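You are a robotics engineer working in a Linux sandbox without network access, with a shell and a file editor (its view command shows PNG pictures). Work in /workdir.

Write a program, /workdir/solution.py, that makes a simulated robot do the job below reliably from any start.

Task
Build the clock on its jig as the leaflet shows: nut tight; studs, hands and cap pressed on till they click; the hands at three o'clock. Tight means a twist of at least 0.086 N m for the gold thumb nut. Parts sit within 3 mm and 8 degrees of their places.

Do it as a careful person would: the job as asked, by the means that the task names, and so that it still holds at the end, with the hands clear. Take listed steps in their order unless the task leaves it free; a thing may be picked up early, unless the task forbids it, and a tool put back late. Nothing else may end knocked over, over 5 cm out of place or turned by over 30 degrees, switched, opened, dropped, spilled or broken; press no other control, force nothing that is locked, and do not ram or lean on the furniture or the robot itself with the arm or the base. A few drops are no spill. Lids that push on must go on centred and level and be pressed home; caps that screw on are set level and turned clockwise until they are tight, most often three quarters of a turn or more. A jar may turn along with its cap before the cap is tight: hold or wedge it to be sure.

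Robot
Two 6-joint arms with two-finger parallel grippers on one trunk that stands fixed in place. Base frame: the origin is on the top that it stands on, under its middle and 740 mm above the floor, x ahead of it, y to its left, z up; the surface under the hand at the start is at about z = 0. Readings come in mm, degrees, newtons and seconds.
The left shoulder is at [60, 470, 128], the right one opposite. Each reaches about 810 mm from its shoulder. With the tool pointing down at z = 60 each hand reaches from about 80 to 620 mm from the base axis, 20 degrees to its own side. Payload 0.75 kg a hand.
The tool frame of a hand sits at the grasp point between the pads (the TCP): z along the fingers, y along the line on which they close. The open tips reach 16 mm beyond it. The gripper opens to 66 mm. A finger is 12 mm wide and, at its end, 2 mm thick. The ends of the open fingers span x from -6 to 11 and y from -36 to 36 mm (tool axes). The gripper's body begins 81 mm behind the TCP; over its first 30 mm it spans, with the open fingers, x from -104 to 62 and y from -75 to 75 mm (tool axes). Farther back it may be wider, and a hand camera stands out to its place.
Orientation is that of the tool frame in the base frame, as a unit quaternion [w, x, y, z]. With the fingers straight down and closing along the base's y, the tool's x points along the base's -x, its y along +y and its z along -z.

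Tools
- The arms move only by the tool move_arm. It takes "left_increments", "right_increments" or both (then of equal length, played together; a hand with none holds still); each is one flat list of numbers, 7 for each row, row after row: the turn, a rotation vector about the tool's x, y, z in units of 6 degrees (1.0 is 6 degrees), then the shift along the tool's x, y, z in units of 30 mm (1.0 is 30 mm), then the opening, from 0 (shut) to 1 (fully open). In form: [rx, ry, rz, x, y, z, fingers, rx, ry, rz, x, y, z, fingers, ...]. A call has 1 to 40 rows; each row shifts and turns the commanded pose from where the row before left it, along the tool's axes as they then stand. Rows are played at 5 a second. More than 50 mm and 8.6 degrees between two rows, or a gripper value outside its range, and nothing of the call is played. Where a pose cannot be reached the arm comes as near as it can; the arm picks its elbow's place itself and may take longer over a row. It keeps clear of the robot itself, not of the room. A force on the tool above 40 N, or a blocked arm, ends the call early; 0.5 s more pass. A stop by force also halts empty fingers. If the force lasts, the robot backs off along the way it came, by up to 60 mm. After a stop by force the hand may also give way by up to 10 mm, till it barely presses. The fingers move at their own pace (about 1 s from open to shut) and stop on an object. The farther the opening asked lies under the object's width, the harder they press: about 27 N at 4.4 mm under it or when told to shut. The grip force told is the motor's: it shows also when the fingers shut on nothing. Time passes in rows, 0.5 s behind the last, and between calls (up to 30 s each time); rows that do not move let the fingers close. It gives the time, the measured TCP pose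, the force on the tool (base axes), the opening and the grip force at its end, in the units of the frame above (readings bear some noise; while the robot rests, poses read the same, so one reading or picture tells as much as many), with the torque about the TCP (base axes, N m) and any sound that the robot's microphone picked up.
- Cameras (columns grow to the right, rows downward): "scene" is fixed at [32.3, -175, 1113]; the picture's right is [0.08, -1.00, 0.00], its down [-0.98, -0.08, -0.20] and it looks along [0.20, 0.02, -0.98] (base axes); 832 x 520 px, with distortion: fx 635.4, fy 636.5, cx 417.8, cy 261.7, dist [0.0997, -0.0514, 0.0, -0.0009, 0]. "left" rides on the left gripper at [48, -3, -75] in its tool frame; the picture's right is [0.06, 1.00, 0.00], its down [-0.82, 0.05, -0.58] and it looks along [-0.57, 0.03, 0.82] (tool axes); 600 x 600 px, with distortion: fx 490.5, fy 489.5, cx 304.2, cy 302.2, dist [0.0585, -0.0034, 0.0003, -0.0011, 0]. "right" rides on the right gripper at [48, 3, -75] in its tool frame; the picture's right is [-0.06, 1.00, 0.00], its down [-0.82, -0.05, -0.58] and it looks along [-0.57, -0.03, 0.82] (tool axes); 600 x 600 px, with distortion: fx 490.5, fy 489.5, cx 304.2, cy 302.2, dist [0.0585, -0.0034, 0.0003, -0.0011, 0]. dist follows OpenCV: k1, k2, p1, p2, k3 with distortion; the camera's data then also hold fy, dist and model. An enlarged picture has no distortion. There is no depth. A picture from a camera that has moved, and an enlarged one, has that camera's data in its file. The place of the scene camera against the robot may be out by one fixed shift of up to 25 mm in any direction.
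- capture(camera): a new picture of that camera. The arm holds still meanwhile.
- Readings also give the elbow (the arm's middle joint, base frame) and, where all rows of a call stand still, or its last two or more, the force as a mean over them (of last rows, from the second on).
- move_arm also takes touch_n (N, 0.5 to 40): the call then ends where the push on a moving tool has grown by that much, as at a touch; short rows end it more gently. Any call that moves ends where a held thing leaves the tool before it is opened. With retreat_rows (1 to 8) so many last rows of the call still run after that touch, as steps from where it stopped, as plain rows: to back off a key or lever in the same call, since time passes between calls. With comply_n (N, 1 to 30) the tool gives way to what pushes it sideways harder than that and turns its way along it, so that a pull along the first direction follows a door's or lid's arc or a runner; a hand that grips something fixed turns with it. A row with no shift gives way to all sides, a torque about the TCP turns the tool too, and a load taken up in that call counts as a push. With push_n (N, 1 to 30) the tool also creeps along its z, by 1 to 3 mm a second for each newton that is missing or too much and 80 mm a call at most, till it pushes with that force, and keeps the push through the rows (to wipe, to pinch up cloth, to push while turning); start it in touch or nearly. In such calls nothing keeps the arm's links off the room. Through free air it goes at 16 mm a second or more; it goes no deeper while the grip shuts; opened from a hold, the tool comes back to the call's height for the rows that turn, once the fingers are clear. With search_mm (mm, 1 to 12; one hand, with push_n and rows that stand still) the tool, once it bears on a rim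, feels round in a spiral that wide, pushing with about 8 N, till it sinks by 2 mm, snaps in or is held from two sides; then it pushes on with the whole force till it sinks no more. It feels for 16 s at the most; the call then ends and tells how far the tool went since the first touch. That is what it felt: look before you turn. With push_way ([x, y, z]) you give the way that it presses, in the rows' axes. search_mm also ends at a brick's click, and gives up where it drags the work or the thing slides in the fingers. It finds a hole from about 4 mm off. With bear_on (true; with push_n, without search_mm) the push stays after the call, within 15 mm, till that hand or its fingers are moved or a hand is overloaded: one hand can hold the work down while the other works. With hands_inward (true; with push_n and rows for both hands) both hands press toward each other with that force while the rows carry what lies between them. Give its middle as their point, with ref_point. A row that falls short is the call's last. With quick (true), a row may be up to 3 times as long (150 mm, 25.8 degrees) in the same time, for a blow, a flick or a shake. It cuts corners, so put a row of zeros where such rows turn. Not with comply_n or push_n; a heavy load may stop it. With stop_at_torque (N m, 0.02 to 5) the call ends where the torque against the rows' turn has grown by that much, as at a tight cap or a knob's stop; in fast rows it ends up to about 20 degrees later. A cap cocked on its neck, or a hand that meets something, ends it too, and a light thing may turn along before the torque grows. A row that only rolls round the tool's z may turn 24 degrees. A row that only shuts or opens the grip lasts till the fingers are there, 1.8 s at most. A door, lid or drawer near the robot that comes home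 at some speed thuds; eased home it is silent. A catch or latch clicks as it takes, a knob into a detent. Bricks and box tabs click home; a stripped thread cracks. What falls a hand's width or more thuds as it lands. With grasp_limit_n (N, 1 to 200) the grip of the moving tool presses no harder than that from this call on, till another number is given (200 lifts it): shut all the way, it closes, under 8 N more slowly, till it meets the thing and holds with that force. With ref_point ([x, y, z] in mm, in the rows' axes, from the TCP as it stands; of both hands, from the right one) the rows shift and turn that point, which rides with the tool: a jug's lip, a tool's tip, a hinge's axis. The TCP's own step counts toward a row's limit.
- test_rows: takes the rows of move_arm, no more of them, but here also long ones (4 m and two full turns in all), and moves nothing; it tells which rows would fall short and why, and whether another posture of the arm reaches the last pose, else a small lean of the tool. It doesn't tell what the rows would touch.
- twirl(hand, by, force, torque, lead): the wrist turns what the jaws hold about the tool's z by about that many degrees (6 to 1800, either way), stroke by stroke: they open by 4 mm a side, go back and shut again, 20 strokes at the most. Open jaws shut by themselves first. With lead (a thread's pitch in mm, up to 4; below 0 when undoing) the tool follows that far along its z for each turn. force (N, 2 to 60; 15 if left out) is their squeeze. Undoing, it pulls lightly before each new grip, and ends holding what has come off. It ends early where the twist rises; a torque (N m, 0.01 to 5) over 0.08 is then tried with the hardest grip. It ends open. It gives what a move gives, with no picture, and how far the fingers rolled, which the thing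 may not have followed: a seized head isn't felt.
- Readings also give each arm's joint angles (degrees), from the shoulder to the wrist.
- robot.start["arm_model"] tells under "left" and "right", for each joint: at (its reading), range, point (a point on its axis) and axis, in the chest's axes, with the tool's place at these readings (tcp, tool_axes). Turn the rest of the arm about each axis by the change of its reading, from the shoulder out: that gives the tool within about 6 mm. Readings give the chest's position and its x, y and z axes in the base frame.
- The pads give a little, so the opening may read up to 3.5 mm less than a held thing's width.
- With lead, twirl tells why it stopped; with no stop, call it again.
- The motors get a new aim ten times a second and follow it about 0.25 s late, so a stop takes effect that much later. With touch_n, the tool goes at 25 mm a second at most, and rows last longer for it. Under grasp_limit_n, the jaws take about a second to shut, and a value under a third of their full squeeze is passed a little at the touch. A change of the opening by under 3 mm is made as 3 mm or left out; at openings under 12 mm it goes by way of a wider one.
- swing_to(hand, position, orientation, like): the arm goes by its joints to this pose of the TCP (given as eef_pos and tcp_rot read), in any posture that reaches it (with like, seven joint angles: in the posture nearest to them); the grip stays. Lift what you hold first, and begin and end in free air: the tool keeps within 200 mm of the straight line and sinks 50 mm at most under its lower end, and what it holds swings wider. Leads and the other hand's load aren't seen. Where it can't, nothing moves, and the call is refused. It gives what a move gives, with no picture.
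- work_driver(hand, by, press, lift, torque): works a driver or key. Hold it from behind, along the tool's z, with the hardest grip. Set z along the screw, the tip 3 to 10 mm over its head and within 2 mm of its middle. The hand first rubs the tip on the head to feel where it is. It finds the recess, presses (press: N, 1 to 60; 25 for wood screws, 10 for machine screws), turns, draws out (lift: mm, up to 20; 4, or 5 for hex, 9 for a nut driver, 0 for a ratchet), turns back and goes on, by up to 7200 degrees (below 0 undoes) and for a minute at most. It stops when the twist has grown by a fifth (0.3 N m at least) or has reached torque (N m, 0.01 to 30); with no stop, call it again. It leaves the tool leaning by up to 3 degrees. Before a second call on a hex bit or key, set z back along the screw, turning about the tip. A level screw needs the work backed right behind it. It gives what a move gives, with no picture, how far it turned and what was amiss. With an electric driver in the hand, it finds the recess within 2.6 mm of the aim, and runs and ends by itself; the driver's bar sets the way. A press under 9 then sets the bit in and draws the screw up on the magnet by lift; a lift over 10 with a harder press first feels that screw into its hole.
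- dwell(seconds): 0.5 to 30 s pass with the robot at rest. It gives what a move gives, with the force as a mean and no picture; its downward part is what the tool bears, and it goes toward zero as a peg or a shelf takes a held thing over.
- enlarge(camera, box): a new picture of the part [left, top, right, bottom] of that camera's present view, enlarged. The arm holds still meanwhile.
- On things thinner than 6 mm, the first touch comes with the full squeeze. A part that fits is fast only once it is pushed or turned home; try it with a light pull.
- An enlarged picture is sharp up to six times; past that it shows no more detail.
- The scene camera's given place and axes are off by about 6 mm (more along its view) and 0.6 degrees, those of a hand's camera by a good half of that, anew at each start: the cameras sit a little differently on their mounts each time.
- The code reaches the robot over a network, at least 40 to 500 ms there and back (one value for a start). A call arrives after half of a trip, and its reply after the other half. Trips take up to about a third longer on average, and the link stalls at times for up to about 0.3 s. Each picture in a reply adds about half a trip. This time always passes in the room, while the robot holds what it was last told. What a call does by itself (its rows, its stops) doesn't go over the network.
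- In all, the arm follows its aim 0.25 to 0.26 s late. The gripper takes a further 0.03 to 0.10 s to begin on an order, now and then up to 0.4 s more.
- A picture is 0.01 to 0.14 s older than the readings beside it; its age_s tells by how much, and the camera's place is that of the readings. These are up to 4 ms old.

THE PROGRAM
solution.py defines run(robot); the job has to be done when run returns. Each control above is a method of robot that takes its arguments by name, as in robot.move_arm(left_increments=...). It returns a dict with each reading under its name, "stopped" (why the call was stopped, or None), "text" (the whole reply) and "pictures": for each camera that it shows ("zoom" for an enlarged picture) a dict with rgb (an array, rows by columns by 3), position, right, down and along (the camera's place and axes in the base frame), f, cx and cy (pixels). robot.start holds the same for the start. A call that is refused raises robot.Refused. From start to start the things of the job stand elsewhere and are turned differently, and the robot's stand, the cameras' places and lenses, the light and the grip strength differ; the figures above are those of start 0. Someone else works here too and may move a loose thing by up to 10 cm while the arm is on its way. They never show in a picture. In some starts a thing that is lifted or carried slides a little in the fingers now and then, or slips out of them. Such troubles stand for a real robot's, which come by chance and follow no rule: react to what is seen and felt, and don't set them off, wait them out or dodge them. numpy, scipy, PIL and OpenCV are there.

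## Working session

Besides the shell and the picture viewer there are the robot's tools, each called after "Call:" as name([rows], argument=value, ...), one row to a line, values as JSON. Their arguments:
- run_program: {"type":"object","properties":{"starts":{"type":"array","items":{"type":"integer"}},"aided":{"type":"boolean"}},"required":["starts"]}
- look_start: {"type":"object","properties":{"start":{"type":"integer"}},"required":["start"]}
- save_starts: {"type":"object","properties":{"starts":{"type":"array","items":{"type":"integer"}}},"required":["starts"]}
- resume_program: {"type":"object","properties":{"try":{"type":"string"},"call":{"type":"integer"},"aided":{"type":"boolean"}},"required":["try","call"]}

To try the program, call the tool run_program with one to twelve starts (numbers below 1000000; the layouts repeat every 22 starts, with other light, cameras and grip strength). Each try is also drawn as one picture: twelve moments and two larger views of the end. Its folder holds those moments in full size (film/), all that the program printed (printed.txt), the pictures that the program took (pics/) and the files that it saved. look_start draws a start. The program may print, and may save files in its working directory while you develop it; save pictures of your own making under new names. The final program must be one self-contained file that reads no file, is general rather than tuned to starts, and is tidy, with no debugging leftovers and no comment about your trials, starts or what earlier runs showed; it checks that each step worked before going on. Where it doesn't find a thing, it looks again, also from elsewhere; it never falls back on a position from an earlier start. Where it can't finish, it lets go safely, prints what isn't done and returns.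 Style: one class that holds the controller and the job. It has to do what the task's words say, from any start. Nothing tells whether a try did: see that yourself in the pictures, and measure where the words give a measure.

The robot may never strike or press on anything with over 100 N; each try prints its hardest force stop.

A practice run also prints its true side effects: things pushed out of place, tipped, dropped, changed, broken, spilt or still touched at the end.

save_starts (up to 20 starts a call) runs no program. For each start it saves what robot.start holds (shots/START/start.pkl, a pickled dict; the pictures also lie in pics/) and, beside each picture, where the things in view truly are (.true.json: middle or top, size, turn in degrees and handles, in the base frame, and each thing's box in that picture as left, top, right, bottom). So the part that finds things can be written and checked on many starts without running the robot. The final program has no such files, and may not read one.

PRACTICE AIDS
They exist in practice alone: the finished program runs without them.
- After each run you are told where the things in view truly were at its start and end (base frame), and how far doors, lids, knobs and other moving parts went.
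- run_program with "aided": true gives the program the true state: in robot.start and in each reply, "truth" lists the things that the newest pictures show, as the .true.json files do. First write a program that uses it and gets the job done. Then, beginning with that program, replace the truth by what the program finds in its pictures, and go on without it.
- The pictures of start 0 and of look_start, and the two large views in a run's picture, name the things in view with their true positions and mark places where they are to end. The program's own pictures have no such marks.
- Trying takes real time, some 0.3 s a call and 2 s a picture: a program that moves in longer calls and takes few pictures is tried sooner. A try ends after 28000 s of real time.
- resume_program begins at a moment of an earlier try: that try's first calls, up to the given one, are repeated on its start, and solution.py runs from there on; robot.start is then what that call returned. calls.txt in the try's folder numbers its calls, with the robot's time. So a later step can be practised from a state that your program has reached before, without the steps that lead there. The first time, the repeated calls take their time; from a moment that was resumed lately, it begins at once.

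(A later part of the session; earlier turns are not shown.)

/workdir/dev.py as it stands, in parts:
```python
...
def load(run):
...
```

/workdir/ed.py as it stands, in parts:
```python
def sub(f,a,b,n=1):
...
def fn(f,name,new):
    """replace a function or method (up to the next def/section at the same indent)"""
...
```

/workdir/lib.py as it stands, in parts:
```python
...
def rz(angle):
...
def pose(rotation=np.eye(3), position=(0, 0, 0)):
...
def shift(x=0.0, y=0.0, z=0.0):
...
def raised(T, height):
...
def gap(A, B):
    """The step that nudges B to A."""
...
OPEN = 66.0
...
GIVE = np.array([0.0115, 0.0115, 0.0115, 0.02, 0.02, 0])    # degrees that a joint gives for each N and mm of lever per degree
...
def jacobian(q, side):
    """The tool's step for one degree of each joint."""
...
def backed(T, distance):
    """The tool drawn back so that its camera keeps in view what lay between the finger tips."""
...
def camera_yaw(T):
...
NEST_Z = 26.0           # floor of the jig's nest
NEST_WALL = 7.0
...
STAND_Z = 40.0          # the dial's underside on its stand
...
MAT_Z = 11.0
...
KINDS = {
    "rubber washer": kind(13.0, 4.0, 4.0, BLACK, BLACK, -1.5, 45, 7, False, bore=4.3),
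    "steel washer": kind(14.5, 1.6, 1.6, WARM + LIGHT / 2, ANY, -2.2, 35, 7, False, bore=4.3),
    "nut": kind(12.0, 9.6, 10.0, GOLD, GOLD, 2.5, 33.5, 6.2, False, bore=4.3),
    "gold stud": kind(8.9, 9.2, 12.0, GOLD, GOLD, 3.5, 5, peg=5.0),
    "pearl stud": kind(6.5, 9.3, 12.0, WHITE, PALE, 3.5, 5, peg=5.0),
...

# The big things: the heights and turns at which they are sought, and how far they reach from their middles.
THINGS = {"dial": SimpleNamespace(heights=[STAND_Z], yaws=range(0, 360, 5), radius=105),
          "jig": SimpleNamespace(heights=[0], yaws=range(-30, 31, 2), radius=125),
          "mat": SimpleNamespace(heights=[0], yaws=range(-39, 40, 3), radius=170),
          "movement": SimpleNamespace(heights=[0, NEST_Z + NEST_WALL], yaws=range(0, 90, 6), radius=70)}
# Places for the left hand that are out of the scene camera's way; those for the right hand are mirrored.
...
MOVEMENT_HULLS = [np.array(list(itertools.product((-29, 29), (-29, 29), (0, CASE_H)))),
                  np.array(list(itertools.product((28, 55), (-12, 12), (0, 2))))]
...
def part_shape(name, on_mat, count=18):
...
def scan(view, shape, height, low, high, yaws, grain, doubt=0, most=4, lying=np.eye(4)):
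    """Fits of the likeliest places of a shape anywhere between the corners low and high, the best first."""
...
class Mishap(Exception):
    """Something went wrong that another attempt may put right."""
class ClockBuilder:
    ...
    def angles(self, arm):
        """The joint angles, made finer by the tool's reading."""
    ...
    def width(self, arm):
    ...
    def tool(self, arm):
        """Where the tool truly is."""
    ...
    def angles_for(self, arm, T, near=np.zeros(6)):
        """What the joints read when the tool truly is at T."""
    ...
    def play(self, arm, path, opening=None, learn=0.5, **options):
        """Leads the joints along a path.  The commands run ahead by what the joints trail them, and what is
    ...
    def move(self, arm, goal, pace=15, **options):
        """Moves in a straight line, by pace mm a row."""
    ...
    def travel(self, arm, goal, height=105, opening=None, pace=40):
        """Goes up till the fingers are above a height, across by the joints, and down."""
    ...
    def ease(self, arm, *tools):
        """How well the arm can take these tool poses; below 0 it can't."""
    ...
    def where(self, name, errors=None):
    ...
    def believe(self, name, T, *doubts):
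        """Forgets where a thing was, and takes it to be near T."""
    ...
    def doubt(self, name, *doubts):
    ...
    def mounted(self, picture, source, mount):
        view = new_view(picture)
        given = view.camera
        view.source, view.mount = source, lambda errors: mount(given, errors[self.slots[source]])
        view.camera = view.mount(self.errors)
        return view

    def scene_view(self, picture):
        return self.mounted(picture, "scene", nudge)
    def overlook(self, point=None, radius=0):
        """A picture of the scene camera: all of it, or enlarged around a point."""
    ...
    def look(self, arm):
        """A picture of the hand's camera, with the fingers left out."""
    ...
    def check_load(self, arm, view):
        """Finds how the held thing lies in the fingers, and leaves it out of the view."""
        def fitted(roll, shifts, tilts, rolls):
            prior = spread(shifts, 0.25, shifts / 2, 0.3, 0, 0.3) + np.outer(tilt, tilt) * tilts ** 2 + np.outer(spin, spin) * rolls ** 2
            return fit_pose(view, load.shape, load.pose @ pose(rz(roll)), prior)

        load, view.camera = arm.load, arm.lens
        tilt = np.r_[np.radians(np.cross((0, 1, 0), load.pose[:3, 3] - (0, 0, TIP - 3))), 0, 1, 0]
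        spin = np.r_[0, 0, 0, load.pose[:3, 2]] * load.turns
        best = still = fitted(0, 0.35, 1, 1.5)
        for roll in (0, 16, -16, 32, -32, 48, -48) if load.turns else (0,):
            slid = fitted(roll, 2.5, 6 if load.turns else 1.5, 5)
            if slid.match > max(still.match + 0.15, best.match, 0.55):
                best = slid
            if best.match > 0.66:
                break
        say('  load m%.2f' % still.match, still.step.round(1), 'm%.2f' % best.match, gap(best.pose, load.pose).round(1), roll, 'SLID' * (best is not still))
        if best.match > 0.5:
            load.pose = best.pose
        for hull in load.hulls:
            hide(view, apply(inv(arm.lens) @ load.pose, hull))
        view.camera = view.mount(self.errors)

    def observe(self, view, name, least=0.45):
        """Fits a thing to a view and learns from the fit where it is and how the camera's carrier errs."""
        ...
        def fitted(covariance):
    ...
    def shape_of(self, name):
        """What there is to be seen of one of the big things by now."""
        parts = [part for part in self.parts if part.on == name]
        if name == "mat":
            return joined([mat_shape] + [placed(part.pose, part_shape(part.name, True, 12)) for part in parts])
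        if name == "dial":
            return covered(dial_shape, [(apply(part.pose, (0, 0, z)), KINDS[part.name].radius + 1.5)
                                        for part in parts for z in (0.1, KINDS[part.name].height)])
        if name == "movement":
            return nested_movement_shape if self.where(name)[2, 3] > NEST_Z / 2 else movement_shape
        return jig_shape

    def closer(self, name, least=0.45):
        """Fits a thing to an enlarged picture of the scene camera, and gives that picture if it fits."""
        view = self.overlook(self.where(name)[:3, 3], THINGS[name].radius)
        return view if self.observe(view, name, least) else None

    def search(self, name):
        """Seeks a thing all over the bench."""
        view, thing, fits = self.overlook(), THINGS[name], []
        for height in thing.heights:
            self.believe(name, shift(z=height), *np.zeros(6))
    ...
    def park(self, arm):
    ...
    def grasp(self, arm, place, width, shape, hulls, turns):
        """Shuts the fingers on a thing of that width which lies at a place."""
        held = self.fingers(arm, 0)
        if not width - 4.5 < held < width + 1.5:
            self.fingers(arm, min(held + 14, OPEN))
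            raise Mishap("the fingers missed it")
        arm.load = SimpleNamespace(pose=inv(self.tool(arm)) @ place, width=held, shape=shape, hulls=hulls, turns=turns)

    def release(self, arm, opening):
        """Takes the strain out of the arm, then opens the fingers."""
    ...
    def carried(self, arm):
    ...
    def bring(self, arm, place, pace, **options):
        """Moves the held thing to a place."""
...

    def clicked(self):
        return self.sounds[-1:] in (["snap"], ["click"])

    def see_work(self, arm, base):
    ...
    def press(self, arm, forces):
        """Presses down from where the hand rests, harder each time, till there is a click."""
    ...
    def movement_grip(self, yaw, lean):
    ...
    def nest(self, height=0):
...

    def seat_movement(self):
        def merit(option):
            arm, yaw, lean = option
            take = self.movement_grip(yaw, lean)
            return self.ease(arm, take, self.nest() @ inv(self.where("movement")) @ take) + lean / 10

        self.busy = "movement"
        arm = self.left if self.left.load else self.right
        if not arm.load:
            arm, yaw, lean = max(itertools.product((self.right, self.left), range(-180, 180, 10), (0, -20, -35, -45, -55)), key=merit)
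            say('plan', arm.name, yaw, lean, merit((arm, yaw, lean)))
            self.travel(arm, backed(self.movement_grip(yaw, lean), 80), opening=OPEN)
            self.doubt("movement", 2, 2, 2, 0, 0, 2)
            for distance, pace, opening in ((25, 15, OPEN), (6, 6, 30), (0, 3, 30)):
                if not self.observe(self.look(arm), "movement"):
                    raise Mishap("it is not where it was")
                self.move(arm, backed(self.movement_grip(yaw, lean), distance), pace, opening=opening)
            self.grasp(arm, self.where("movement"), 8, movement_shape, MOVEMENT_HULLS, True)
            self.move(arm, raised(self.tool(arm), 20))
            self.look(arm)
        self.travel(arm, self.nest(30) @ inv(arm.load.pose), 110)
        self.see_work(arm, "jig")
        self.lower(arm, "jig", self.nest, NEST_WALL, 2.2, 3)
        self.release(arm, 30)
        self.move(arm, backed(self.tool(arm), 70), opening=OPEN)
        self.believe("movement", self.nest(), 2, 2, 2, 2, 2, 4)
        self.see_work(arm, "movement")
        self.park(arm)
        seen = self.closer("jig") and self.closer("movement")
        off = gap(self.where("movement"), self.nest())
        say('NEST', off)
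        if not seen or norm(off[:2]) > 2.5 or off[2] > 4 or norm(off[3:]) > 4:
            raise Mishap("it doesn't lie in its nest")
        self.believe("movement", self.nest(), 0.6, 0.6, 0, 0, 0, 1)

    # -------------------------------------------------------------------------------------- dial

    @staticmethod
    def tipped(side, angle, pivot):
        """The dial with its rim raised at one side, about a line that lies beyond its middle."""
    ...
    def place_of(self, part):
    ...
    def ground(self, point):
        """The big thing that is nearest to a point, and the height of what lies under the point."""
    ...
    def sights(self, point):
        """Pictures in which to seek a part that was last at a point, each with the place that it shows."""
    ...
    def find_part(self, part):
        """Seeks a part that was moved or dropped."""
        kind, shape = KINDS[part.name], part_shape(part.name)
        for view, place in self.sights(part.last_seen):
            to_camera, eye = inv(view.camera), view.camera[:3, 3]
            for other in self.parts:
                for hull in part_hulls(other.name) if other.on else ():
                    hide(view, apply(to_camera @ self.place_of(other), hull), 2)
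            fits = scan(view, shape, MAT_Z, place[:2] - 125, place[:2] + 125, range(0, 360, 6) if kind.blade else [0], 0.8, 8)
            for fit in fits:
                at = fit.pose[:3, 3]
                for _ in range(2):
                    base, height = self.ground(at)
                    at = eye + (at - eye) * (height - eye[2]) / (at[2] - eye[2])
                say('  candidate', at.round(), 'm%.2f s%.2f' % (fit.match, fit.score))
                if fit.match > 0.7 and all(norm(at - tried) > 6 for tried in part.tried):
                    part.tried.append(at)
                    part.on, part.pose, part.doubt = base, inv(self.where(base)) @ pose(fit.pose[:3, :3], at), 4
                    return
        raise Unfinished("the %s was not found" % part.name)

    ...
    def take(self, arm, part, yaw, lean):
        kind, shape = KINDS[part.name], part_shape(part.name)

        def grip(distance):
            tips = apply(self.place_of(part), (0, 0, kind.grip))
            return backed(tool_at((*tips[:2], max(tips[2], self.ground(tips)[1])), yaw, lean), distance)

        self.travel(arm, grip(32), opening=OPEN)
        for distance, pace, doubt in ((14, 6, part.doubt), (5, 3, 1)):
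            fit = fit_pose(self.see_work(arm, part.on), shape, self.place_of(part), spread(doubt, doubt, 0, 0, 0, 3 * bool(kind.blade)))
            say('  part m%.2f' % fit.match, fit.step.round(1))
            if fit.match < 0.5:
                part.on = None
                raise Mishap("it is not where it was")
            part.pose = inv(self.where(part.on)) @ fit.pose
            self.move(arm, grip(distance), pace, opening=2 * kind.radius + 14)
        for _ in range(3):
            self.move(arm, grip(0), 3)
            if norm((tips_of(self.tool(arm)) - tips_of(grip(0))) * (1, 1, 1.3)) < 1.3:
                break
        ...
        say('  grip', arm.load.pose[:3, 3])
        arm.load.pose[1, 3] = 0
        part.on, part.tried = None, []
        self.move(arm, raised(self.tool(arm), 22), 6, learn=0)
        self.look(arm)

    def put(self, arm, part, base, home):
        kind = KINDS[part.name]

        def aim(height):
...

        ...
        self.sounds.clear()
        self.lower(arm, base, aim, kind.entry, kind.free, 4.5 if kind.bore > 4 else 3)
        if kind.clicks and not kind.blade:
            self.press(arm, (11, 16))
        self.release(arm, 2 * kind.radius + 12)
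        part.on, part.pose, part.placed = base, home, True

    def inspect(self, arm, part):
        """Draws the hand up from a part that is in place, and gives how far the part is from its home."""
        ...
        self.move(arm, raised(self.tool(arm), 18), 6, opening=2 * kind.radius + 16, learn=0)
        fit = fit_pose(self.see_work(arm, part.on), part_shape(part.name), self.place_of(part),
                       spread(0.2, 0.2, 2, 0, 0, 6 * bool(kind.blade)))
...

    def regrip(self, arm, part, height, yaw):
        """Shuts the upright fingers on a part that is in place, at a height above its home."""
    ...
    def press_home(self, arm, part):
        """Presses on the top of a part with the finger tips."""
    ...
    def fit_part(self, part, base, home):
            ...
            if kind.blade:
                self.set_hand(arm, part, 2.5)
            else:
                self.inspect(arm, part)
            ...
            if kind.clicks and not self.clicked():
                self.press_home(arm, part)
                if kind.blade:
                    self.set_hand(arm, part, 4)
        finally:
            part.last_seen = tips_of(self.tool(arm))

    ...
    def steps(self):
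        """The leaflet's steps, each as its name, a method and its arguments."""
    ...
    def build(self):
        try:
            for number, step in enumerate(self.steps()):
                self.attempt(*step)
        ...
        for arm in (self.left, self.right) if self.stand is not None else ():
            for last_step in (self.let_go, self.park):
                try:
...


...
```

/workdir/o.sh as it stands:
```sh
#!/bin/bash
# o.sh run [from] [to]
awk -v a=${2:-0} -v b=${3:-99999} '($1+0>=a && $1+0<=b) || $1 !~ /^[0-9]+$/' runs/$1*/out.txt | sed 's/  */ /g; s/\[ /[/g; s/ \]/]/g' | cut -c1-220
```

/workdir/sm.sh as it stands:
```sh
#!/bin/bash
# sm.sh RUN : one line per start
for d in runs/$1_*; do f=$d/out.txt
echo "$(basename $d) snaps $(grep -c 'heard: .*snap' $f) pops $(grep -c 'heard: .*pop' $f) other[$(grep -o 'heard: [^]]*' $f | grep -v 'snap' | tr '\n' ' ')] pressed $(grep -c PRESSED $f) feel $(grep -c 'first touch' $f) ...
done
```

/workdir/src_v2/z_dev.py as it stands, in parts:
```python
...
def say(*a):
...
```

```bash
cd /workdir && ./o.sh 030_start16 700 735 | cut -c1-170; ls runs/030_start16* runs/030_start16*/film | head -60
```

```text
700 902s press_home/fit_part r n2 tips [349.4 -183.6 85.6] err [-0.3 0.6 0.4] 0.1 F [1 0 4] w 7.7
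701 903s press_home/fit_part r n2 tips [349.8 -183.8 82.7] err [0.1 0.4 1.5] 0.1 F [0 0 6] w 7.7
702 904s press/press_home r n1 tips [349.8 -183.8 82.3] err [3.5 3.4 11.4] 1.8 F [2 4 17] w 7.7
703 !! move_arm None ['heard: snap']
703 905s press/press_home r n1 tips [349.4 -183.7 81.2] err [4.4 4.8 14.4] 2.4 F [-1 0 19] w 7.7
704 906s press_home/fit_part r n2 tips [349.4 -185.4 86.3] err [-0.2 -1.2 1.1] 0.2 F [1 2 -5] w 7.7
704 PRESSED ['snap']
705 907s inspect/set_hand r n4 tips [348.6 -186.5 105.3] err [-0.8 -1.1 1.1] 0.1 F [2 2 -6] w 30.7
706 see right dial True m0.97 n233 s0.6 [0.1 -0.2 0.1 -0. -0. -0.1] [349.6 -184.2 45.6] y0.4 t0.1
706 LEFT minute hand ['snap'] m0.62 [0. -0.3 0.2 0. 0. -1.4]
706 MARK 20 cpu 124
706 plan cap [14.2 20. 50.9 50.9]
707 911s travel/take r n13 tips [391.2 -514.5 44.7] err [-0.2 -0.7 0.7] 0.3 F [1 1 3] w 65.6
708 see right mat True m1.00 n47 s0.7 [0.6 -0.5 -0.5 0.2 0.2 -0.1] [334.5 -437.3 -0.] y-6.9 t0.0
708 part m1.00 [0.1 -0. 0. -0. 0. -0.]
709 913s take/fit_part r n4 tips [386.8 -519.7 28.2] err [-0.9 -1.4 1.2] 0.2 F [1 0 5] w 25.6
710 see right mat True m1.00 n41 s0.8 [0.1 -0.1 -0.4 0.2 0. -0.] [334.5 -437.3 -0.] y-6.9 t0.0
710 part m1.00 [0.1 0. 0. -0. 0. -0.]
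711 915s take/fit_part r n4 tips [384.3 -521.3 18.2] err [-1.5 -0.6 -0.3] 0.2 F [-1 1 2] w 25.6
712 916s take/fit_part r n2 tips [385. -522.1 14.] err [0.3 -0.1 0.2] 0.3 F [1 0 3] w 25.6
713 fingers 0 -> 10.9 30.6
713 grip [-1.28 -0.21 17.89]
714 918s take/fit_part r n4 tips [383.7 -521.5 36.5] err [-0.5 0.8 1.3] 0.3 F [0 -1 -7] w 10.9
715 load m1.00 [0.4 -0.1 0. 0. 0.5 0.] m1.00 [0.7 -0.1 -0.6 0.1 0.4 0.] 
715 TRUE gold stud [-35.8 269.4 20.6] tilt 0 0 yaw -0
716 922s travel/put r n13 tips [347.9 -185.8 102.7] err [-1.3 -1.3 -2.7] 0.3 F [-8 -9 -1] w 10.9
717 load m0.22 [-0.5 0. -0. 0. 0.5 0.] m0.29 [-0.5 -0. -0.4 -0. 0. -0.] 
717 TRUE gold thumb nut [-0.1 0.7 -41.6] tilt 0 0 yaw 86
717 see right dial True m0.98 n258 s0.5 [0. 1. 0.1 -0.2 -0. -0.1] [349.6 -184.2 45.6] y0.4 t0.1
718 923s bring/lower r n3 tips [348.8 -184.6 96.7] err [-0.7 -0.3 0.5] 0.2 F [0 0 3] w 10.9
719 load m0.53 [0.1 -0. 0. -0. 0. -0.] m0.75 [1.8 0.1 -3.8 0.2 1.9 0.1] SLID
719 TRUE gold thumb nut [-0.7 -0.3 -39.8] tilt 0 2 yaw 86
719 see right dial True m0.98 n252 s1.1 [0.1 0.4 -0.1 -0.1 -0. 0.1] [349.6 -184.2 45.6] y0.4 t0.1
720 925s bring/lower r n3 tips [350.3 -184.3 90.3] err [0.3 -0.4 1.3] 0.3 F [10 9 -1] w 10.9
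721 926s bring/lower r n2 tips [349.8 -184.1 88.2] err [-0.2 -0.2 1.7] 0.3 F [0 0 4] w 10.9
722 927s bring/sinks r n2 tips [349.5 -184. 86.] err [-0.3 -0. 0.7] 0.1 F [-3 0 4] w 10.9
722 off [-0.3 -0. 5.9] 0
723 928s bring/sinks r n2 tips [349.8 -183.9 85.4] err [-0. 0. 2.4] 0.1 F [0 1 8] w 11.2
723 off [-0. 0.1 5.3] 0
724 !! move_arm None ['heard: snap']
724 929s bring/sinks r n2 tips [349.8 -184.4 84.3] err [-0. -0.4 3.3] 0.1 F [1 0 9] w 11.2
724 off [-0. -0.3 4.3] 0
725 930s release/put r n1 tips [349.8 -184.4 84.3] err [0. 0. 0.] 0.1 F [3 4 -1] w 11.2
726 fingers 24.0 -> 24.0 0.0
727 932s inspect/fit_part r n4 tips [349.6 -184.8 105.2] err [-0.4 -0.4 2.9] 0.1 F [2 2 -5] w 28.2
728 see right dial True m0.98 n278 s1.2 [0.1 0.6 0.2 0.1 -0. 0.1] [349.6 -184.2 45.6] y0.4 t0.1
728 LEFT cap ['snap'] m0.12 [0.1 0.2 4.1 -0. 0. 0.]
728 MARK 21 cpu 127
729 933s travel/park l n2 tips [299.9 380.4 169.6] err [-0.1 0.3 -0.4] 0.1 F [-1 1 -2] w 65.9
730 936s travel/park r n9 tips [129.2 -227.2 171.7] err [-0.9 2. 1.2] 0.6 F [2 7 3] w 28.2
730 MARK end cpu 127
runs/030_start16:
calls.txt
film
film.png
log.pkl
out.txt
pics
printed.txt
solution.py
state_1.pkl
state_10.pkl
state_11.pkl
state_12.pkl
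state_13.pkl
state_14.pkl
state_15.pkl
state_16.pkl
state_17.pkl
state_18.pkl
state_19.pkl
state_2.pkl
state_20.pkl
state_21.pkl
state_3.pkl
state_4.pkl
state_5.pkl
state_6.pkl
state_7.pkl
state_8.pkl
state_9.pkl
state_end.pkl
state_mishap42.pkl
state_mishap76.pkl

runs/030_start16/film:
00_0s.png
01_24s.png
02_63s.png
03_108s.png
04_156s.png
05_222s.png
06_316s.png
07_437s.png
08_574s.png
09_709s.png
10_834s.png
11_936s.png
```

```bash
cd /workdir && ./sm.sh 030 | cut -c1-90; grep -h "LEFT" runs/030_*/out.txt | awk '{print $3,$4,$5}' | sed 's/m[01]\..*//' | sort | uniq -c; grep -h "press/put" runs/030_*/out.txt | sed 's/.*F \[//; s/\].*//' | awk '{print $3}' | sort -n | uniq -c | tr '\n' ' '
```

```text
030_start12 snaps 15 pops 0 other[] pressed 3 feel 0 slid 0 wider 0 mis 0 | h m0.80 1.2 -0
030_start14 snaps 15 pops 0 other[] pressed 2 feel 0 slid 0 wider 0 mis 0 | h m0.84 1.3 0.
030_start15 snaps 15 pops 0 other[] pressed 2 feel 1 slid 2 wider 0 mis 3 | h m0.80 1.1 -0
030_start16 snaps 15 pops 0 other[] pressed 4 feel 0 slid 2 wider 0 mis 2 | h [0.3 0. ;h m
030_start17 snaps 15 pops 0 other[] pressed 2 feel 0 slid 0 wider 0 mis 0 | h [0.1 0. ;h m
030_start18 snaps 15 pops 0 other[] pressed 3 feel 0 slid 2 wider 0 mis 2 | h m0.82 1. -0.
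030_start21 snaps 16 pops 1 other[heard: pop' ] pressed 2 feel 0 slid 1 wider 0 mis 0 | h 
030_start25 snaps 15 pops 0 other[] pressed 4 feel 0 slid 0 wider 0 mis 1 | h m0.89 1.1 0.
030_start28 snaps 15 pops 0 other[] pressed 4 feel 0 slid 1 wider 0 mis 1 | h m0.80 0.9 -0
030_start41 snaps 0 pops 0 other[] pressed 0 feel 3 slid 0 wider 0 mis 6 | 
030_start42 snaps 15 pops 0 other[] pressed 2 feel 2 slid 1 wider 0 mis 1 | h m0.80 0.7 0.
030_start5 snaps 14 pops 0 other[] pressed 3 feel 1 slid 1 wider 0 mis 2 | h [0.4 0. ;h m0
     10 cap ['snap'] 
      1 cap [] 
     41 gold stud ['snap']
      3 gold stud []
     11 hour hand ['snap']
     11 hour hand []
      1 minute hand ['snap',
     12 minute hand ['snap']
     11 minute hand []
     22 nut [] 
     82 pearl stud ['snap']
      6 pearl stud []
     11 rubber washer []
     11 steel washer []
      2 9       4 11      14 12      24 13      36 14      38 15      36 16      33 17      23 18       8 19       5 20       2 21       1 24 
```

```bash
cd /workdir && cat > e.py <<'E'
from ed import *
fn('d','feel','')
sub('d','''        best = still = fitted(0, 0.35, 1, 1.5)
        for roll in (0, 16, -16, 32, -32, 48, -48) if load.turns else (0,):
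            slid = fitted(roll, 2.5, 6 if load.turns else 1.5, 5)
            if slid.match > max(still.match + 0.15, best.match, 0.55):
                best = slid
            if best.match > 0.66:
                break
''','''        best = still = fitted(0, 0.35, 1, 1.5)
        for roll in (0, 16, -16, 32, -32, 48, -48) if load.turns else (0,):
            if best.match > (0.73 if roll else 0.85):
                break
            slid = fitted(roll, 2.5, 6 if load.turns else 1.5, 5)
            if slid.match > max(still.match + 0.15, best.match, 0.55):
                best = slid
''')
sub('e','''arm.load = SimpleNamespace(pose=inv(self.tool(arm)) @ place, width=held, shape=shape, hulls=hulls, turns=turns)''',
'''arm.load = SimpleNamespace(pose=inv(self.tool(arm)) @ place, origin=place, width=held, shape=shape, hulls=hulls, turns=turns)''')
fn('e','lower','''
    def feel(self, arm, place, radius):
        """Rubs the held thing round a place, out in a spiral and back, under a light push."""
        middle = self.angles_for(arm, place @ inv(arm.load.pose), self.angles(arm))
        J = jacobian(middle, arm.side)
        spiral = [rz(45 * k) @ (radius * np.sin(np.pi * k / 28), 0, 0) for k in range(29)]
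        self.play(arm, [middle + np.r_[np.linalg.solve(J[:3, :3], off), 0, 0, 0] - 6 * GIVE * J[2] for off in spiral], learn=0)

    def lower(self, arm, base, aim, entry, until, step, forces=()):
        """Lowers the held thing into its hole or along its shaft, which it meets at the height entry above its
        home, down to the height until.  Where it catches, it is lifted and aimed anew, and then it feels its way in."""
        def height():
            return self.carried(arm)[2, 3] - aim(0)[2, 3]

        def is_below(level):
            return height() < level or self.clicked()

        def sinks():
            before = height()
            efforts = [lambda: self.bring(arm, aside @ aim(before - step), 3, learn=0),
                       lambda: self.bring(arm, aside @ aim(before - step - 2), 3, learn=0),
                       lambda: self.feel(arm, aside @ aim(height()), min(1 + tries / 2, 2.5)),
                       lambda: self.press(arm, forces)]
            for effort in efforts if tries else efforts[:2]:
                effort()
                say('      off', (self.carried(arm) - aim(0))[:3, 3].round(1), tries, efforts.index(effort))
                if is_below(max(before - 1.2, until)):
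                    return True
            return False

        catch = entry
        for tries in range(9):
            aside = shift(*rz(137 * tries) @ (0.7 * np.sqrt(max(tries - 2, 0)), 0, 0))
            self.bring(arm, aside @ aim(catch + 7), 3)
            self.see_work(arm, base)
            for above in (4, 1.5):
                self.bring(arm, aside @ aim(catch + above), 3, learn=0.5 * (catch > entry - 2 or above > 2))
            while not is_below(until) and sinks():
                pass
            if is_below(until + 0.6):
                self.press(arm, forces)
                return
            if entry + 1 < height() < entry + 6:    # it hangs lower in the fingers than the camera can tell
                sight = arm.load.pose[:3, 3] - arm.lens[:3, 3]
                arm.load.pose[:3, 3] -= sight * (height() - entry) / (self.tool(arm)[2, :3] @ sight)
            catch = height()
        self.bring(arm, aim(entry + 12), 3)
        raise Mishap("it doesn't go on")
''')
fn('e','seat_movement','''
    def seat_movement(self):
        def merit(option):
            arm, yaw, lean = option
            take = self.movement_grip(yaw, lean)
            return self.ease(arm, take, self.nest() @ inv(self.where("movement")) @ take) + lean / 10

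        self.busy = "movement"
        arm, yaw, lean = max(itertools.product((self.right, self.left), range(-180, 180, 10), (0, -20, -35, -45, -55)), key=merit)
        say('plan', arm.name, yaw, lean, merit((arm, yaw, lean)))
        self.travel(arm, backed(self.movement_grip(yaw, lean), 80), opening=OPEN)
        self.doubt("movement", 2, 2, 2, 0, 0, 2)
        for distance, pace, opening in ((25, 15, OPEN), (6, 6, 30), (0, 3, 30)):
            if not self.observe(self.look(arm), "movement"):
                raise Mishap("it is not where it was")
            self.move(arm, backed(self.movement_grip(yaw, lean), distance), pace, opening=opening)
        self.grasp(arm, self.where("movement"), 8, held_movement_shape, MOVEMENT_HULLS, True)
        try:
            self.move(arm, raised(self.tool(arm), 20))
            self.look(arm)
            self.travel(arm, self.nest(30) @ inv(arm.load.pose), 110)
            self.see_work(arm, "jig")
            if self.ease(arm, self.nest() @ inv(arm.load.pose)) < -3:
                raise Mishap("it has slid too far in the fingers")
            self.lower(arm, "jig", self.nest, NEST_WALL, 2, 3)
            self.release(arm, 30)
        finally:
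            self.put_back(arm)
        self.move(arm, backed(self.tool(arm), 70), opening=OPEN)
        self.believe("movement", self.nest(), 2, 2, 2, 2, 2, 4)
        self.see_work(arm, "movement")
        self.park(arm)
        seen = self.closer("jig") and self.closer("movement")
        off = gap(self.where("movement"), self.nest())
        say('NEST', off)
        if not seen or norm(off[:2]) > 2.5 or off[2] > 4 or norm(off[3:]) > 4:
            raise Mishap("it doesn't lie in its nest")
        self.believe("movement", self.nest(), 0.6, 0.6, 0, 0, 0, 1)
''')
fn('e','let_go','')
sub('e','''    def clicked(self):''','''    def put_back(self, arm):
        """Sets what the hand still holds down where it was taken."""
        if arm.load:
            self.travel(arm, raised(arm.load.origin, 25) @ inv(arm.load.pose))
            for height in (16, 12, 8, 0):
                self.bring(arm, raised(arm.load.origin, height), 3, learn=0.5 * (height > 0))
            self.release(arm, min(self.width(arm) + 16, OPEN))
            self.move(arm, self.tool(arm) @ shift(z=-40), 7)

    def clicked(self):''')
sub('e','(self.let_go, self.park)','(self.put_back, self.park)')
sub('e','''        view = self.overlook(self.where(name)[:3, 3], THINGS[name].radius)
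        return view if self.observe(view, name, least) else None
''','''        view = self.overlook(self.where(name)[:3, 3], THINGS[name].radius)
        if not self.observe(view, name, THINGS[name].match):
            return None
        if name == "movement":
            self.find_hanger(view)
        return view
''')
sub('e','def closer(self, name, least=0.45):','def closer(self, name):')
sub('e','''        if name == "movement":
            self.find_hanger(view)
        return view

    def find_hanger''','''        return view

    def find_hanger''')
sub('b','''# The big things: the heights and turns at which they are sought, and how far they reach from their middles.
THINGS = {"dial": SimpleNamespace(heights=[STAND_Z], yaws=range(0, 360, 5), radius=105),
          "jig": SimpleNamespace(heights=[0], yaws=range(-30, 31, 2), radius=125),
          "mat": SimpleNamespace(heights=[0], yaws=range(-39, 40, 3), radius=170),
          "movement": SimpleNamespace(heights=[0, NEST_Z + NEST_WALL], yaws=range(0, 90, 6), radius=70)}''',
'''# The big things: the heights and turns at which they are sought, how far they reach from their middles, and
# the share of their outlines that has to show in an enlarged picture.
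THINGS = {"dial": SimpleNamespace(heights=[STAND_Z], yaws=range(0, 360, 5), radius=105, match=0.45),
          "jig": SimpleNamespace(heights=[0], yaws=range(-30, 31, 2), radius=125, match=0.45),
          "mat": SimpleNamespace(heights=[0], yaws=range(-39, 40, 3), radius=170, match=0.45),
          "movement": SimpleNamespace(heights=[0, NEST_Z + NEST_WALL], yaws=range(0, 90, 6), radius=70, match=0.5)}''')
sub('e','''        kind, shape = KINDS[part.name], part_shape(part.name)
        for view, place in self.sights(part.last_seen):''','''        kind = KINDS[part.name]
        for view, place in self.sights(part.last_seen):''')
sub('e','''            fits = scan(view, shape, MAT_Z, place[:2] - 125, place[:2] + 125, range(0, 360, 6) if kind.blade else [0], 0.8, 8)
            for fit in fits:
''','''            yaws = range(0, 360, 6) if kind.blade else [0]
            for fit in (fit for on_mat in (True, False)
                        for fit in scan(view, part_shape(part.name, on_mat), MAT_Z, place[:2] - 125, place[:2] + 125, yaws, 0.8, 8)):
''')
sub('e','''        kind, shape = KINDS[part.name], part_shape(part.name)

        def grip''','''        kind, shape = KINDS[part.name], part_shape(part.name, self.ground(self.place_of(part)[:3, 3])[1] == MAT_Z)

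        def grip''')
sub('e','''        self.move(arm, raised(self.tool(arm), 22), 6, learn=0)
        self.look(arm)
''','''        self.move(arm, raised(self.tool(arm), 22), 6, learn=0)
        self.look(arm)
        arm.load.shape = part_shape(part.name, False)
''')
sub('e','''4.5 if kind.bore > 4 else 3)
        if kind.clicks and not kind.blade:
            self.press(arm, (11, 16))
''','''4.5 if kind.bore > 4 else 3, () if kind.bore else (11, 16))
''')
sub('e','part_shape(part.name), self.place_of(part),','part_shape(part.name, False), self.place_of(part),')
fn('e','set_hand','''
    def set_hand(self, arm, part):
        """Turns a clock hand by its hub till it points as it should, and presses it home."""
        kind = KINDS[part.name]
        for _ in range(8):
            off = self.inspect(arm, part)[5]
            if abs(off) > (4.5 if self.clicked() else 2.5):
                self.regrip(arm, part, kind.grip + 1.5, camera_yaw(self.tool(arm)))
                self.play(arm, [self.angles(arm) + (0, 0, 0, 0, 0, arm.side * off)], learn=0)
                self.release(arm, 2 * kind.radius + 12)
            elif self.clicked():
                return
            else:
                self.press_home(arm, part)
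        raise Mishap("it doesn't point as it should")
''')
sub('e','''                self.set_hand(arm, part, 2.5)
''','''                self.set_hand(arm, part)
''')
sub('e','''                self.press_home(arm, part)
                if kind.blade:
                    self.set_hand(arm, part, 4)
''','''                self.press_home(arm, part)
''')
sub('e','for number, step in enumerate(self.steps()):','for step in self.steps():')
E
python3 e.py && python3 mk.py && python3 -m pyflakes lib.py 2>/dev/null | grep -v "say\|mark"; cat t9.py mv.py | head -70; ls shots | tr '\n' ' '; ls shots/0
```

```text
from ld import *
import sys
def draw(v,fit,box=None,W=450):
    im=bright(np.clip(v.image[...,:3],0,255).astype(np.uint8),.8)
    if box is None:
        c=(fit.at.min(0)+fit.at.max(0))/2; h=max(np.ptp(fit.at,axis=0))/2+25; box=[int(max(c[0]-h,0)),int(max(c[1]-h,0))]; box+=[int(box[0]+2*h),int(box[1]+2*h)]
    b=box; k=W/(b[2]-b[0]); im=np.pad(im,((0,800),(0,800),(0,0)))
    im=cv2.resize(im[b[1]:b[3],b[0]:b[2]],None,fx=k,fy=k,interpolation=cv2.INTER_CUBIC)
    for p,g in zip(fit.at,fit.on_edge): cv2.circle(im,tuple(np.round(((p-b[:2]+.5)*k-.5)*8).astype(int)),8,(0,255,0) if g else (255,0,0),-1,cv2.LINE_AA,3)
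    return im
if __name__=='__main__':
  ims=[]
  for r,c,sh in (('030_start15',65,nested_shape),('030_start16',76,nested_shape),('030_start16',73,nested_shape),('030_start15',62,nested_shape),('030_start41',44,movement_shape),('030_start41',46,movement_shape),('030_start16',64,movement_shape),('030_start18',54,movement_shape)):
    v=new_view(PIC(r,c)); L=RUN(r)[0][c][2]
    T=L['seen']['movement'] if 'load' not in L else inv(L['load'][2])@L['load'][1]
    v.camera=np.eye(4); f=fit_pose(v,sh,T,spread(2,2,8,2,2,2)); f=fit_pose(v,sh,f.pose,spread(1,1,8,2,2,2)); print(r,c,'%.2f'%f.match,gap(f.pose,T))
    ims.append(draw(v,f))
  sheet(ims,4,450)
from t9 import *
import lib
P0=dict(r1=3.9,z1=38,r2=2.5,z2=47,r3=1.75,z3=55,r4=1,half=28,rnd=2.5,hw=10,he=54,hc=44.5,hr=4,hz=1,k=0.5)
def groups(eye,P,near):
    p=SimpleNamespace(**P); G={}
    steps=((p.r1,16,p.z1,BRASS),(p.r2,p.z1,p.z2,GREY),(p.r3,p.z2,p.z3,BRASS),(p.r4,p.z3,61,GREY))
    for k,(r,lo,hi,c) in enumerate(steps):
        G['foot%d'%k]=arc((0,0,lo),r,8,c,heading(eye)-75,heading(eye)+75)
        if k in(0,2): G['side%d'%k]=drum(eye,r,lo,hi,c,18,far=False,near=False)
    h=np.vstack([line((33,-p.hw,p.hz),(47,-p.hw,p.hz),4,GREY),line((p.he,-3,p.hz),(p.he,3,p.hz),3,GREY),line((47,p.hw,p.hz),(33,p.hw,p.hz),4,GREY)]); o=arc((p.hc,0,p.hz),p.hr,10,BRASS)
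    h0=np.vstack([line((33,-10,1),(47,-10,1),4),line((54,-3,1),(54,3,1),3),line((47,10,1),(33,10,1),4)]); o0=arc((44.5,0,1),4,10)
    for n,a,b in(('hanger',h,h0),('hole',o,o0)):
        oc=b[:,:3]+(eye-b[:,:3])*16/eye[2]; G[n]=a[abs(oc[:,:2]).max(1)>29]
    for k in range(4):
        R=rz(90*k); x,_,z=R.T@eye
        def edge(ax,n): e=ax+p.rnd*n; return line(R@(e+(0,-24,0)),R@(e+(0,24,0)),16,SLATE)
        top=np.array([p.half-p.rnd,0,16-p.rnd]); bot=np.array([p.half-p.rnd,0,p.rnd])
        tang=lambda a: np.array([z-a[2],0,a[0]-x])/np.hypot(x-a[0],z-a[2])
        if x<=28: G['far%d'%k]=edge(top,tang(top))
        else:
            e=np.arctan2(z-top[2],x-top[0])*p.k; G['rim%d'%k]=edge(top,np.array([np.cos(e),0,np.sin(e)]))
            if near: G['bot%d'%k]=edge(bot,tang(bot))
    return G
def cases():
    C=[]
    for d in sorted(glob.glob('runs/030_*')):
        r=d[5:]; log,files=RUN(r); took=False
        for c in range(1,135):
            if c not in files: continue
            L=log[c][2]; cam=list(L['pictures'])[0]
            if r.endswith('41') and c>50: continue
            if 'load' in L and L['load'][0]=='movement': T=inv(L['load'][2])@L['load'][1]; k='load'; took=True; lens=L['load'][2]
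            elif 'movement' in L.get('seen',{}) and 'load' not in L and cam!='scene': T=L['seen']['movement']; k=('nest' if took else 'bench')+('Z' if cam=='zoom' else '')
            else:
                if 'load' in L: break
                continue
            C.append((r,c,cam,k,T))
    return C
def view_of(r,c,cam):
    v=new_view(PIC(r,c)); L=RUN(r)[0][c][2]
    if cam!='zoom':
        lens=getattr(pickle.load(open(f'runs/{r}/state_1.pkl','rb'))[cam],'lens')
        for s in(1,-1): hide(v,apply(inv(lens),finger_corners(READ(r,c,cam+'_gripper_width'),s)))
    v.camera=np.eye(4); return v
if __name__=='__main__':
    C=cases(); print(len(C)); P=dict(P0); V=[view_of(*c[:3]) for c in C]; Ts=[c[4] for c in C]; keys=list(P)
    for it in range(4):
        H=np.eye(len(P))*1.0; g=np.zeros(len(P)); st={}; ms={}
        for i,(r,c,cam,k,_) in enumerate(C):
            v=V[i]; near=not k.startswith('nest'); sh=lambda eye,P=P: np.vstack(list(groups(eye,P,near).values()))
            f=fit_pose(v,sh,Ts[i],spread(2,2,6,2,2,2) if it==0 else spread(.3,.3,3,1,1,1)); Ts[i]=T=f.pose; ms.setdefault(k,[]).append(f.match)
            if f.match<0.35: continue
0 1 10 11 12 13 14 15 16 17 18 19 2 20 21 3 4 5 6 7 8 9 pics
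start.pkl
world.pkl
```

```bash
cd /workdir && python3 mk.py
```

```text
(no output)
```

Call:
run_program(starts=[41,5], aided=true)

```text
start 41: the program ran to its end; ended at 875 s after 572 calls; force stops 0; side effects: none; picture: runs/031_start41/film.png
truly, at the start (base frame, mm): clock movement middle [481.0, 102.0, 30.0], turned 28.0 degrees; poured dial middle [221.0, 7.0, 43.0], turned -38.0 degrees; rubber washer middle [349.0, -348.0, 22.0], turned 76.0 degrees; steel washer middle [336.0, -401.0, 21.0], turned 76.0 degrees; gold thumb nut middle [323.0, -451.0, 16.0], turned 76.0 degrees; gold stud middle [218.0, -464.0, 14.0], turned 76.0 degrees; gold stud middle [274.0, -429.0, 14.0], turned 76.0 degrees; gold stud middle [196.0, -360.0, 14.0], turned 76.0 degrees; gold stud middle [185.0, -406.0, 14.0], turned 76.0 degrees; pearl stud middle [208.0, -313.0, 14.0], turned 76.0 degrees; pearl stud middle [241.0, -371.0, 14.0], turned 76.0 degrees; pearl stud middle [173.0, -453.0, 14.0], turned 76.0 degrees; pearl stud middle [297.0, -335.0, 14.0], turned 76.0 degrees; pearl stud middle [229.0, -417.0, 14.0], turned 76.0 degrees; pearl stud middle [262.0, -475.0, 14.0], turned 76.0 degrees; pearl stud middle [286.0, -382.0, 14.0], turned 76.0 degrees
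truly, at the end (base frame, mm): clock movement middle [311.0, -185.0, 57.0], turned -90.0 degrees; poured dial middle [297.0, -185.0, 49.0], turned -90.0 degrees; steel washer middle [297.0, -185.0, 53.0], turned 112.0 degrees; gold thumb nut middle [298.0, -185.0, 59.0], turned 73.0 degrees; gold stud middle [298.0, -252.0, 55.0], turned 107.0 degrees; gold stud middle [364.0, -185.0, 55.0], turned 151.0 degrees; gold stud middle [230.0, -185.0, 55.0], turned 107.0 degrees; gold stud middle [297.0, -118.0, 55.0], turned 31.0 degrees; pearl stud middle [331.0, -127.0, 55.0], turned 137.0 degrees; pearl stud middle [239.0, -152.0, 55.0], turned 92.0 degrees; pearl stud middle [172.0, -455.0, 14.0], turned 70.0 degrees; pearl stud middle [356.0, -218.0, 55.0], turned 136.0 degrees; pearl stud middle [264.0, -127.0, 55.0], turned 76.0 degrees; pearl stud middle [264.0, -243.0, 55.0], turned 106.0 degrees; pearl stud middle [331.0, -243.0, 55.0], turned 107.0 degrees; pearl stud middle [240.0, -219.0, 55.0], turned 106.0 degrees
pearl stud: the fingers missed it
Stopped: it found no way there; nothing moved. Not done: pearl stud, hour hand, minute hand, cap.

start 5: the program ran to its end; ended at 1058 s after 686 calls; force stops 0; side effects: none; picture: runs/031_start5/film.png
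truly, at the start (base frame, mm): clock movement middle [544.0, 72.0, 30.0], turned -26.0 degrees; poured dial middle [214.0, -8.0, 43.0], turned -55.0 degrees; rubber washer middle [388.0, -357.0, 22.0], turned 88.0 degrees; steel washer middle [386.0, -411.0, 21.0], turned 88.0 degrees; gold thumb nut middle [384.0, -463.0, 16.0], turned 88.0 degrees; gold stud middle [284.0, -497.0, 14.0], turned 88.0 degrees; gold stud middle [331.0, -451.0, 14.0], turned 88.0 degrees; gold stud middle [241.0, -399.0, 14.0], turned 88.0 degrees; gold stud middle [240.0, -447.0, 14.0], turned 88.0 degrees; pearl stud middle [243.0, -351.0, 14.0], turned 88.0 degrees; pearl stud middle [287.0, -401.0, 14.0], turned 88.0 degrees; pearl stud middle [238.0, -495.0, 14.0], turned 88.0 degrees; pearl stud middle [335.0, -355.0, 14.0], turned 88.0 degrees; pearl stud middle [286.0, -449.0, 14.0], turned 88.0 degrees; pearl stud middle [330.0, -499.0, 14.0], turned 88.0 degrees; pearl stud middle [333.0, -403.0, 14.0], turned 88.0 degrees
truly, at the end (base frame, mm): clock movement middle [361.0, -185.0, 57.0], turned -90.0 degrees; poured dial middle [347.0, -186.0, 49.0], turned -89.0 degrees; rubber washer middle [348.0, -186.0, 44.0], turned 116.0 degrees; steel washer middle [348.0, -186.0, 53.0], turned 124.0 degrees; gold thumb nut middle [348.0, -185.0, 59.0], turned 90.0 degrees; gold stud middle [348.0, -253.0, 55.0], turned 103.0 degrees; gold stud middle [414.0, -185.0, 55.0], turned 178.0 degrees; gold stud middle [280.0, -186.0, 55.0], turned 119.0 degrees; gold stud middle [347.0, -119.0, 55.0], turned 59.0 degrees; pearl stud middle [380.0, -127.0, 55.0], turned 29.0 degrees; pearl stud middle [289.0, -153.0, 55.0], turned 118.0 degrees; pearl stud middle [405.0, -152.0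, 55.0], turned -122.0 degrees; pearl stud middle [406.0, -219.0, 55.0], turned 134.0 degrees; pearl stud middle [313.0, -128.0, 55.0], turned 88.0 degrees; pearl stud middle [315.0, -244.0, 55.0], turned 103.0 degrees; pearl stud middle [382.0, -243.0, 55.0], turned 119.0 degrees
```

```bash
cd /workdir; ./sm.sh 031 | cut -c1-100; python3 pk.py 031; ./o.sh 031_start41 555 600 | cut -c1-200; ./o.sh 031_start41 | grep -E "plan|NEST|DIAL|MISHAP|SLID|WIDER|False"
```

```text
031_start41 snaps 11 pops 0 other[] pressed 0 feel 0 slid 0 wider 0 mis 1 | 
031_start5 snaps 15 pops 0 other[] pressed 2 feel 0 slid 0 wider 0 mis 0 | h m0.91 0.9 -0.1;h m0.93 
031_start5 308 gold stud -1.2,1.4,6.1/0 -1.1,1.4,6.2/0 -0.3,-0.1,3./1 0.,0.,0.9/1 snap
031_start5 359 gold stud 0.4,0.6,5./0 0.4,0.4,4.8/0 0.2,0.5,4.8/0 0.2,0.4,2.8/1 0.1,0.2,1.8/1 snap
031_start5 634 minute hand 0.3,-0.,12.7/0 0.6,-0.,10.6/0 0.,-0.5,8.9/0 0.,-0.5,8.9/0 0.5,-0.1,8.8/0 0.5,-0.3,9.2/1 0.5,-0.3,9.2/1 -0.7,-0.1,6.3/1 -0.,-0.,4.2/1 -0.,0.3,2.4/1 0.2,0.5,2./1 snap
555 see right dial True m0.97 n129 s1.2 [-0.3 -0.3 0.9 -0. -0.1 -0.1] [303.6 -188.2 45.7] y-0.4 t0.1
555 LEFT pearl stud ['snap'] m1.00 [-0.1 0.1 0.3 -0. 0. 0.]
555 MARK 17 cpu 167
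555 plan pearl stud [-55.7 30. 21.7 126.7]
556 858s travel/take r n17 tips [192. -451.4 45.5] err [0.3 -0.7 3.1] 0.3 F [2 1 5] w 66.1
557 see right mat True m0.74 n47 s0.7 [-0.3 -0.5 -0.1 0.1 -0. -0.1] [307. -414.6 -0.] y-14.2 t0.0
557 part m1.00 [-0. -0.1 -0. -0. 0. 0.]
558 860s take/fit_part r n4 tips [184.5 -455.2 29.] err [0.1 -1.4 2.3] 0.1 F [2 0 5] w 26.9
559 see right mat True m0.70 n44 s0.3 [-0. -0. -0.1 0.1 -0. -0.] [307. -414.6 -0.] y-14.2 t0.0
559 part m1.00 [-0. -0. -0. -0. 0. 0.]
560 862s take/fit_part r n4 tips [183.2 -455.6 24.8] err [3.1 -0.2 6.] 0.3 F [2 0 5] w 26.9
561 863s take/fit_part r n4 tips [181.6 -456.2 21.2] err [3.7 0.3 6.6] 0.1 F [2 0 4] w 26.9
562 !! move_arm None ["right hand out of reach, approached as far as the arm can: row 1 (row 1: the arm would meet the robot's body; short by 4.0 mm and 0.0 degrees)"]
562 864s take/fit_part r n3 tips [181.4 -456.3 21.1] err [3.5 0.2 6.5] 0.1 F [2 0 4] w 26.9
563 !! move_arm None ["right hand out of reach, approached as far as the arm can: row 1 (row 1: the arm would meet the robot's body; short by 9.0 mm and 1.0 degrees)"]
563 865s take/fit_part r n3 tips [181.3 -456.3 21.] err [3.4 0.2 6.4] 0.1 F [1 0 4] w 26.9
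564 fingers 0 -> 0.0 21.4
565 fingers 14.0 -> 12.9 0.0
565 MISHAP pearl stud the fingers missed it
565 MARK mishap565 cpu 169
566 868s travel/park l n2 tips [419.1 469.9 279.5] err [-0.9 -0.1 -0.5] 0.2 F [-1 0 -4] w 65.5
567 !! move_arm None ["right hand out of reach, approached as far as the arm can: row 1 (row 1: the arm would meet the robot's body; short by 25.0 mm and 2.0 degrees)"]
567 869s travel/park r n4 tips [179.8 -452.8 22.] err [-0.5 -1. -85.8] 2.3 F [-3 4 10] w 13.4
567 MARK fail cpu 169
568 871s travel/park l n2 tips [418.9 469.9 279.7] err [-1.1 -0.1 -0.3] 0.1 F [-4 0 -3] w 65.5
569 !! move_arm None ["right hand out of reach, approached as far as the arm can: row 1 (row 1: the arm would meet the robot's body; short by 25.0 mm and 1.0 degrees)"]
569 872s travel/park r n4 tips [180.6 -455.3 22.] err [0.1 -1.5 -85.7] 2.3 F [-2 1 9] w 14.0
571 875s travel/park r n9 tips [421.4 -468. 275.6] err [1.7 2.2 -4.4] 0.5 F [-8 1 -7] w 14.0
571 MARK end cpu 169
40 plan right 30 -45 11.705968251801089
66 NEST [0.05 0.22 -1.45 0.64 -0.07 0.29]
66 plan rubber washer [25. 0. 21.9 51.9]
94 plan right (165, 90) 29
129 DIAL [-0.93 0.55 -0.33 0.21 -0.08 -0.15]
129 plan steel washer [24.8 0. 13.2 43.2]
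154 plan nut [25. 0. 18.3 48.3]
292 plan gold stud [23.8 0. 24.8 99.8]
314 plan gold stud [19.9 10. 16. 46.]
338 plan gold stud [19.9 10. 22.1 52.1]
361 plan gold stud [7.3 20. 25.1 -19.9]
383 plan pearl stud [24.4 0. 13.4 73.4]
408 plan pearl stud [25. 0. 20.1 50.1]
432 plan pearl stud [24.8 0. 12.6 42.6]
455 plan pearl stud [25. 0. 20.7 50.7]
481 plan pearl stud [24.8 0. 27.2 42.2]
506 plan pearl stud [24.1 0. 15.7 15.7]
530 plan pearl stud [16.9 0. -105. -45.]
555 plan pearl stud [-55.7 30. 21.7 126.7]
565 MISHAP pearl stud the fingers missed it
```

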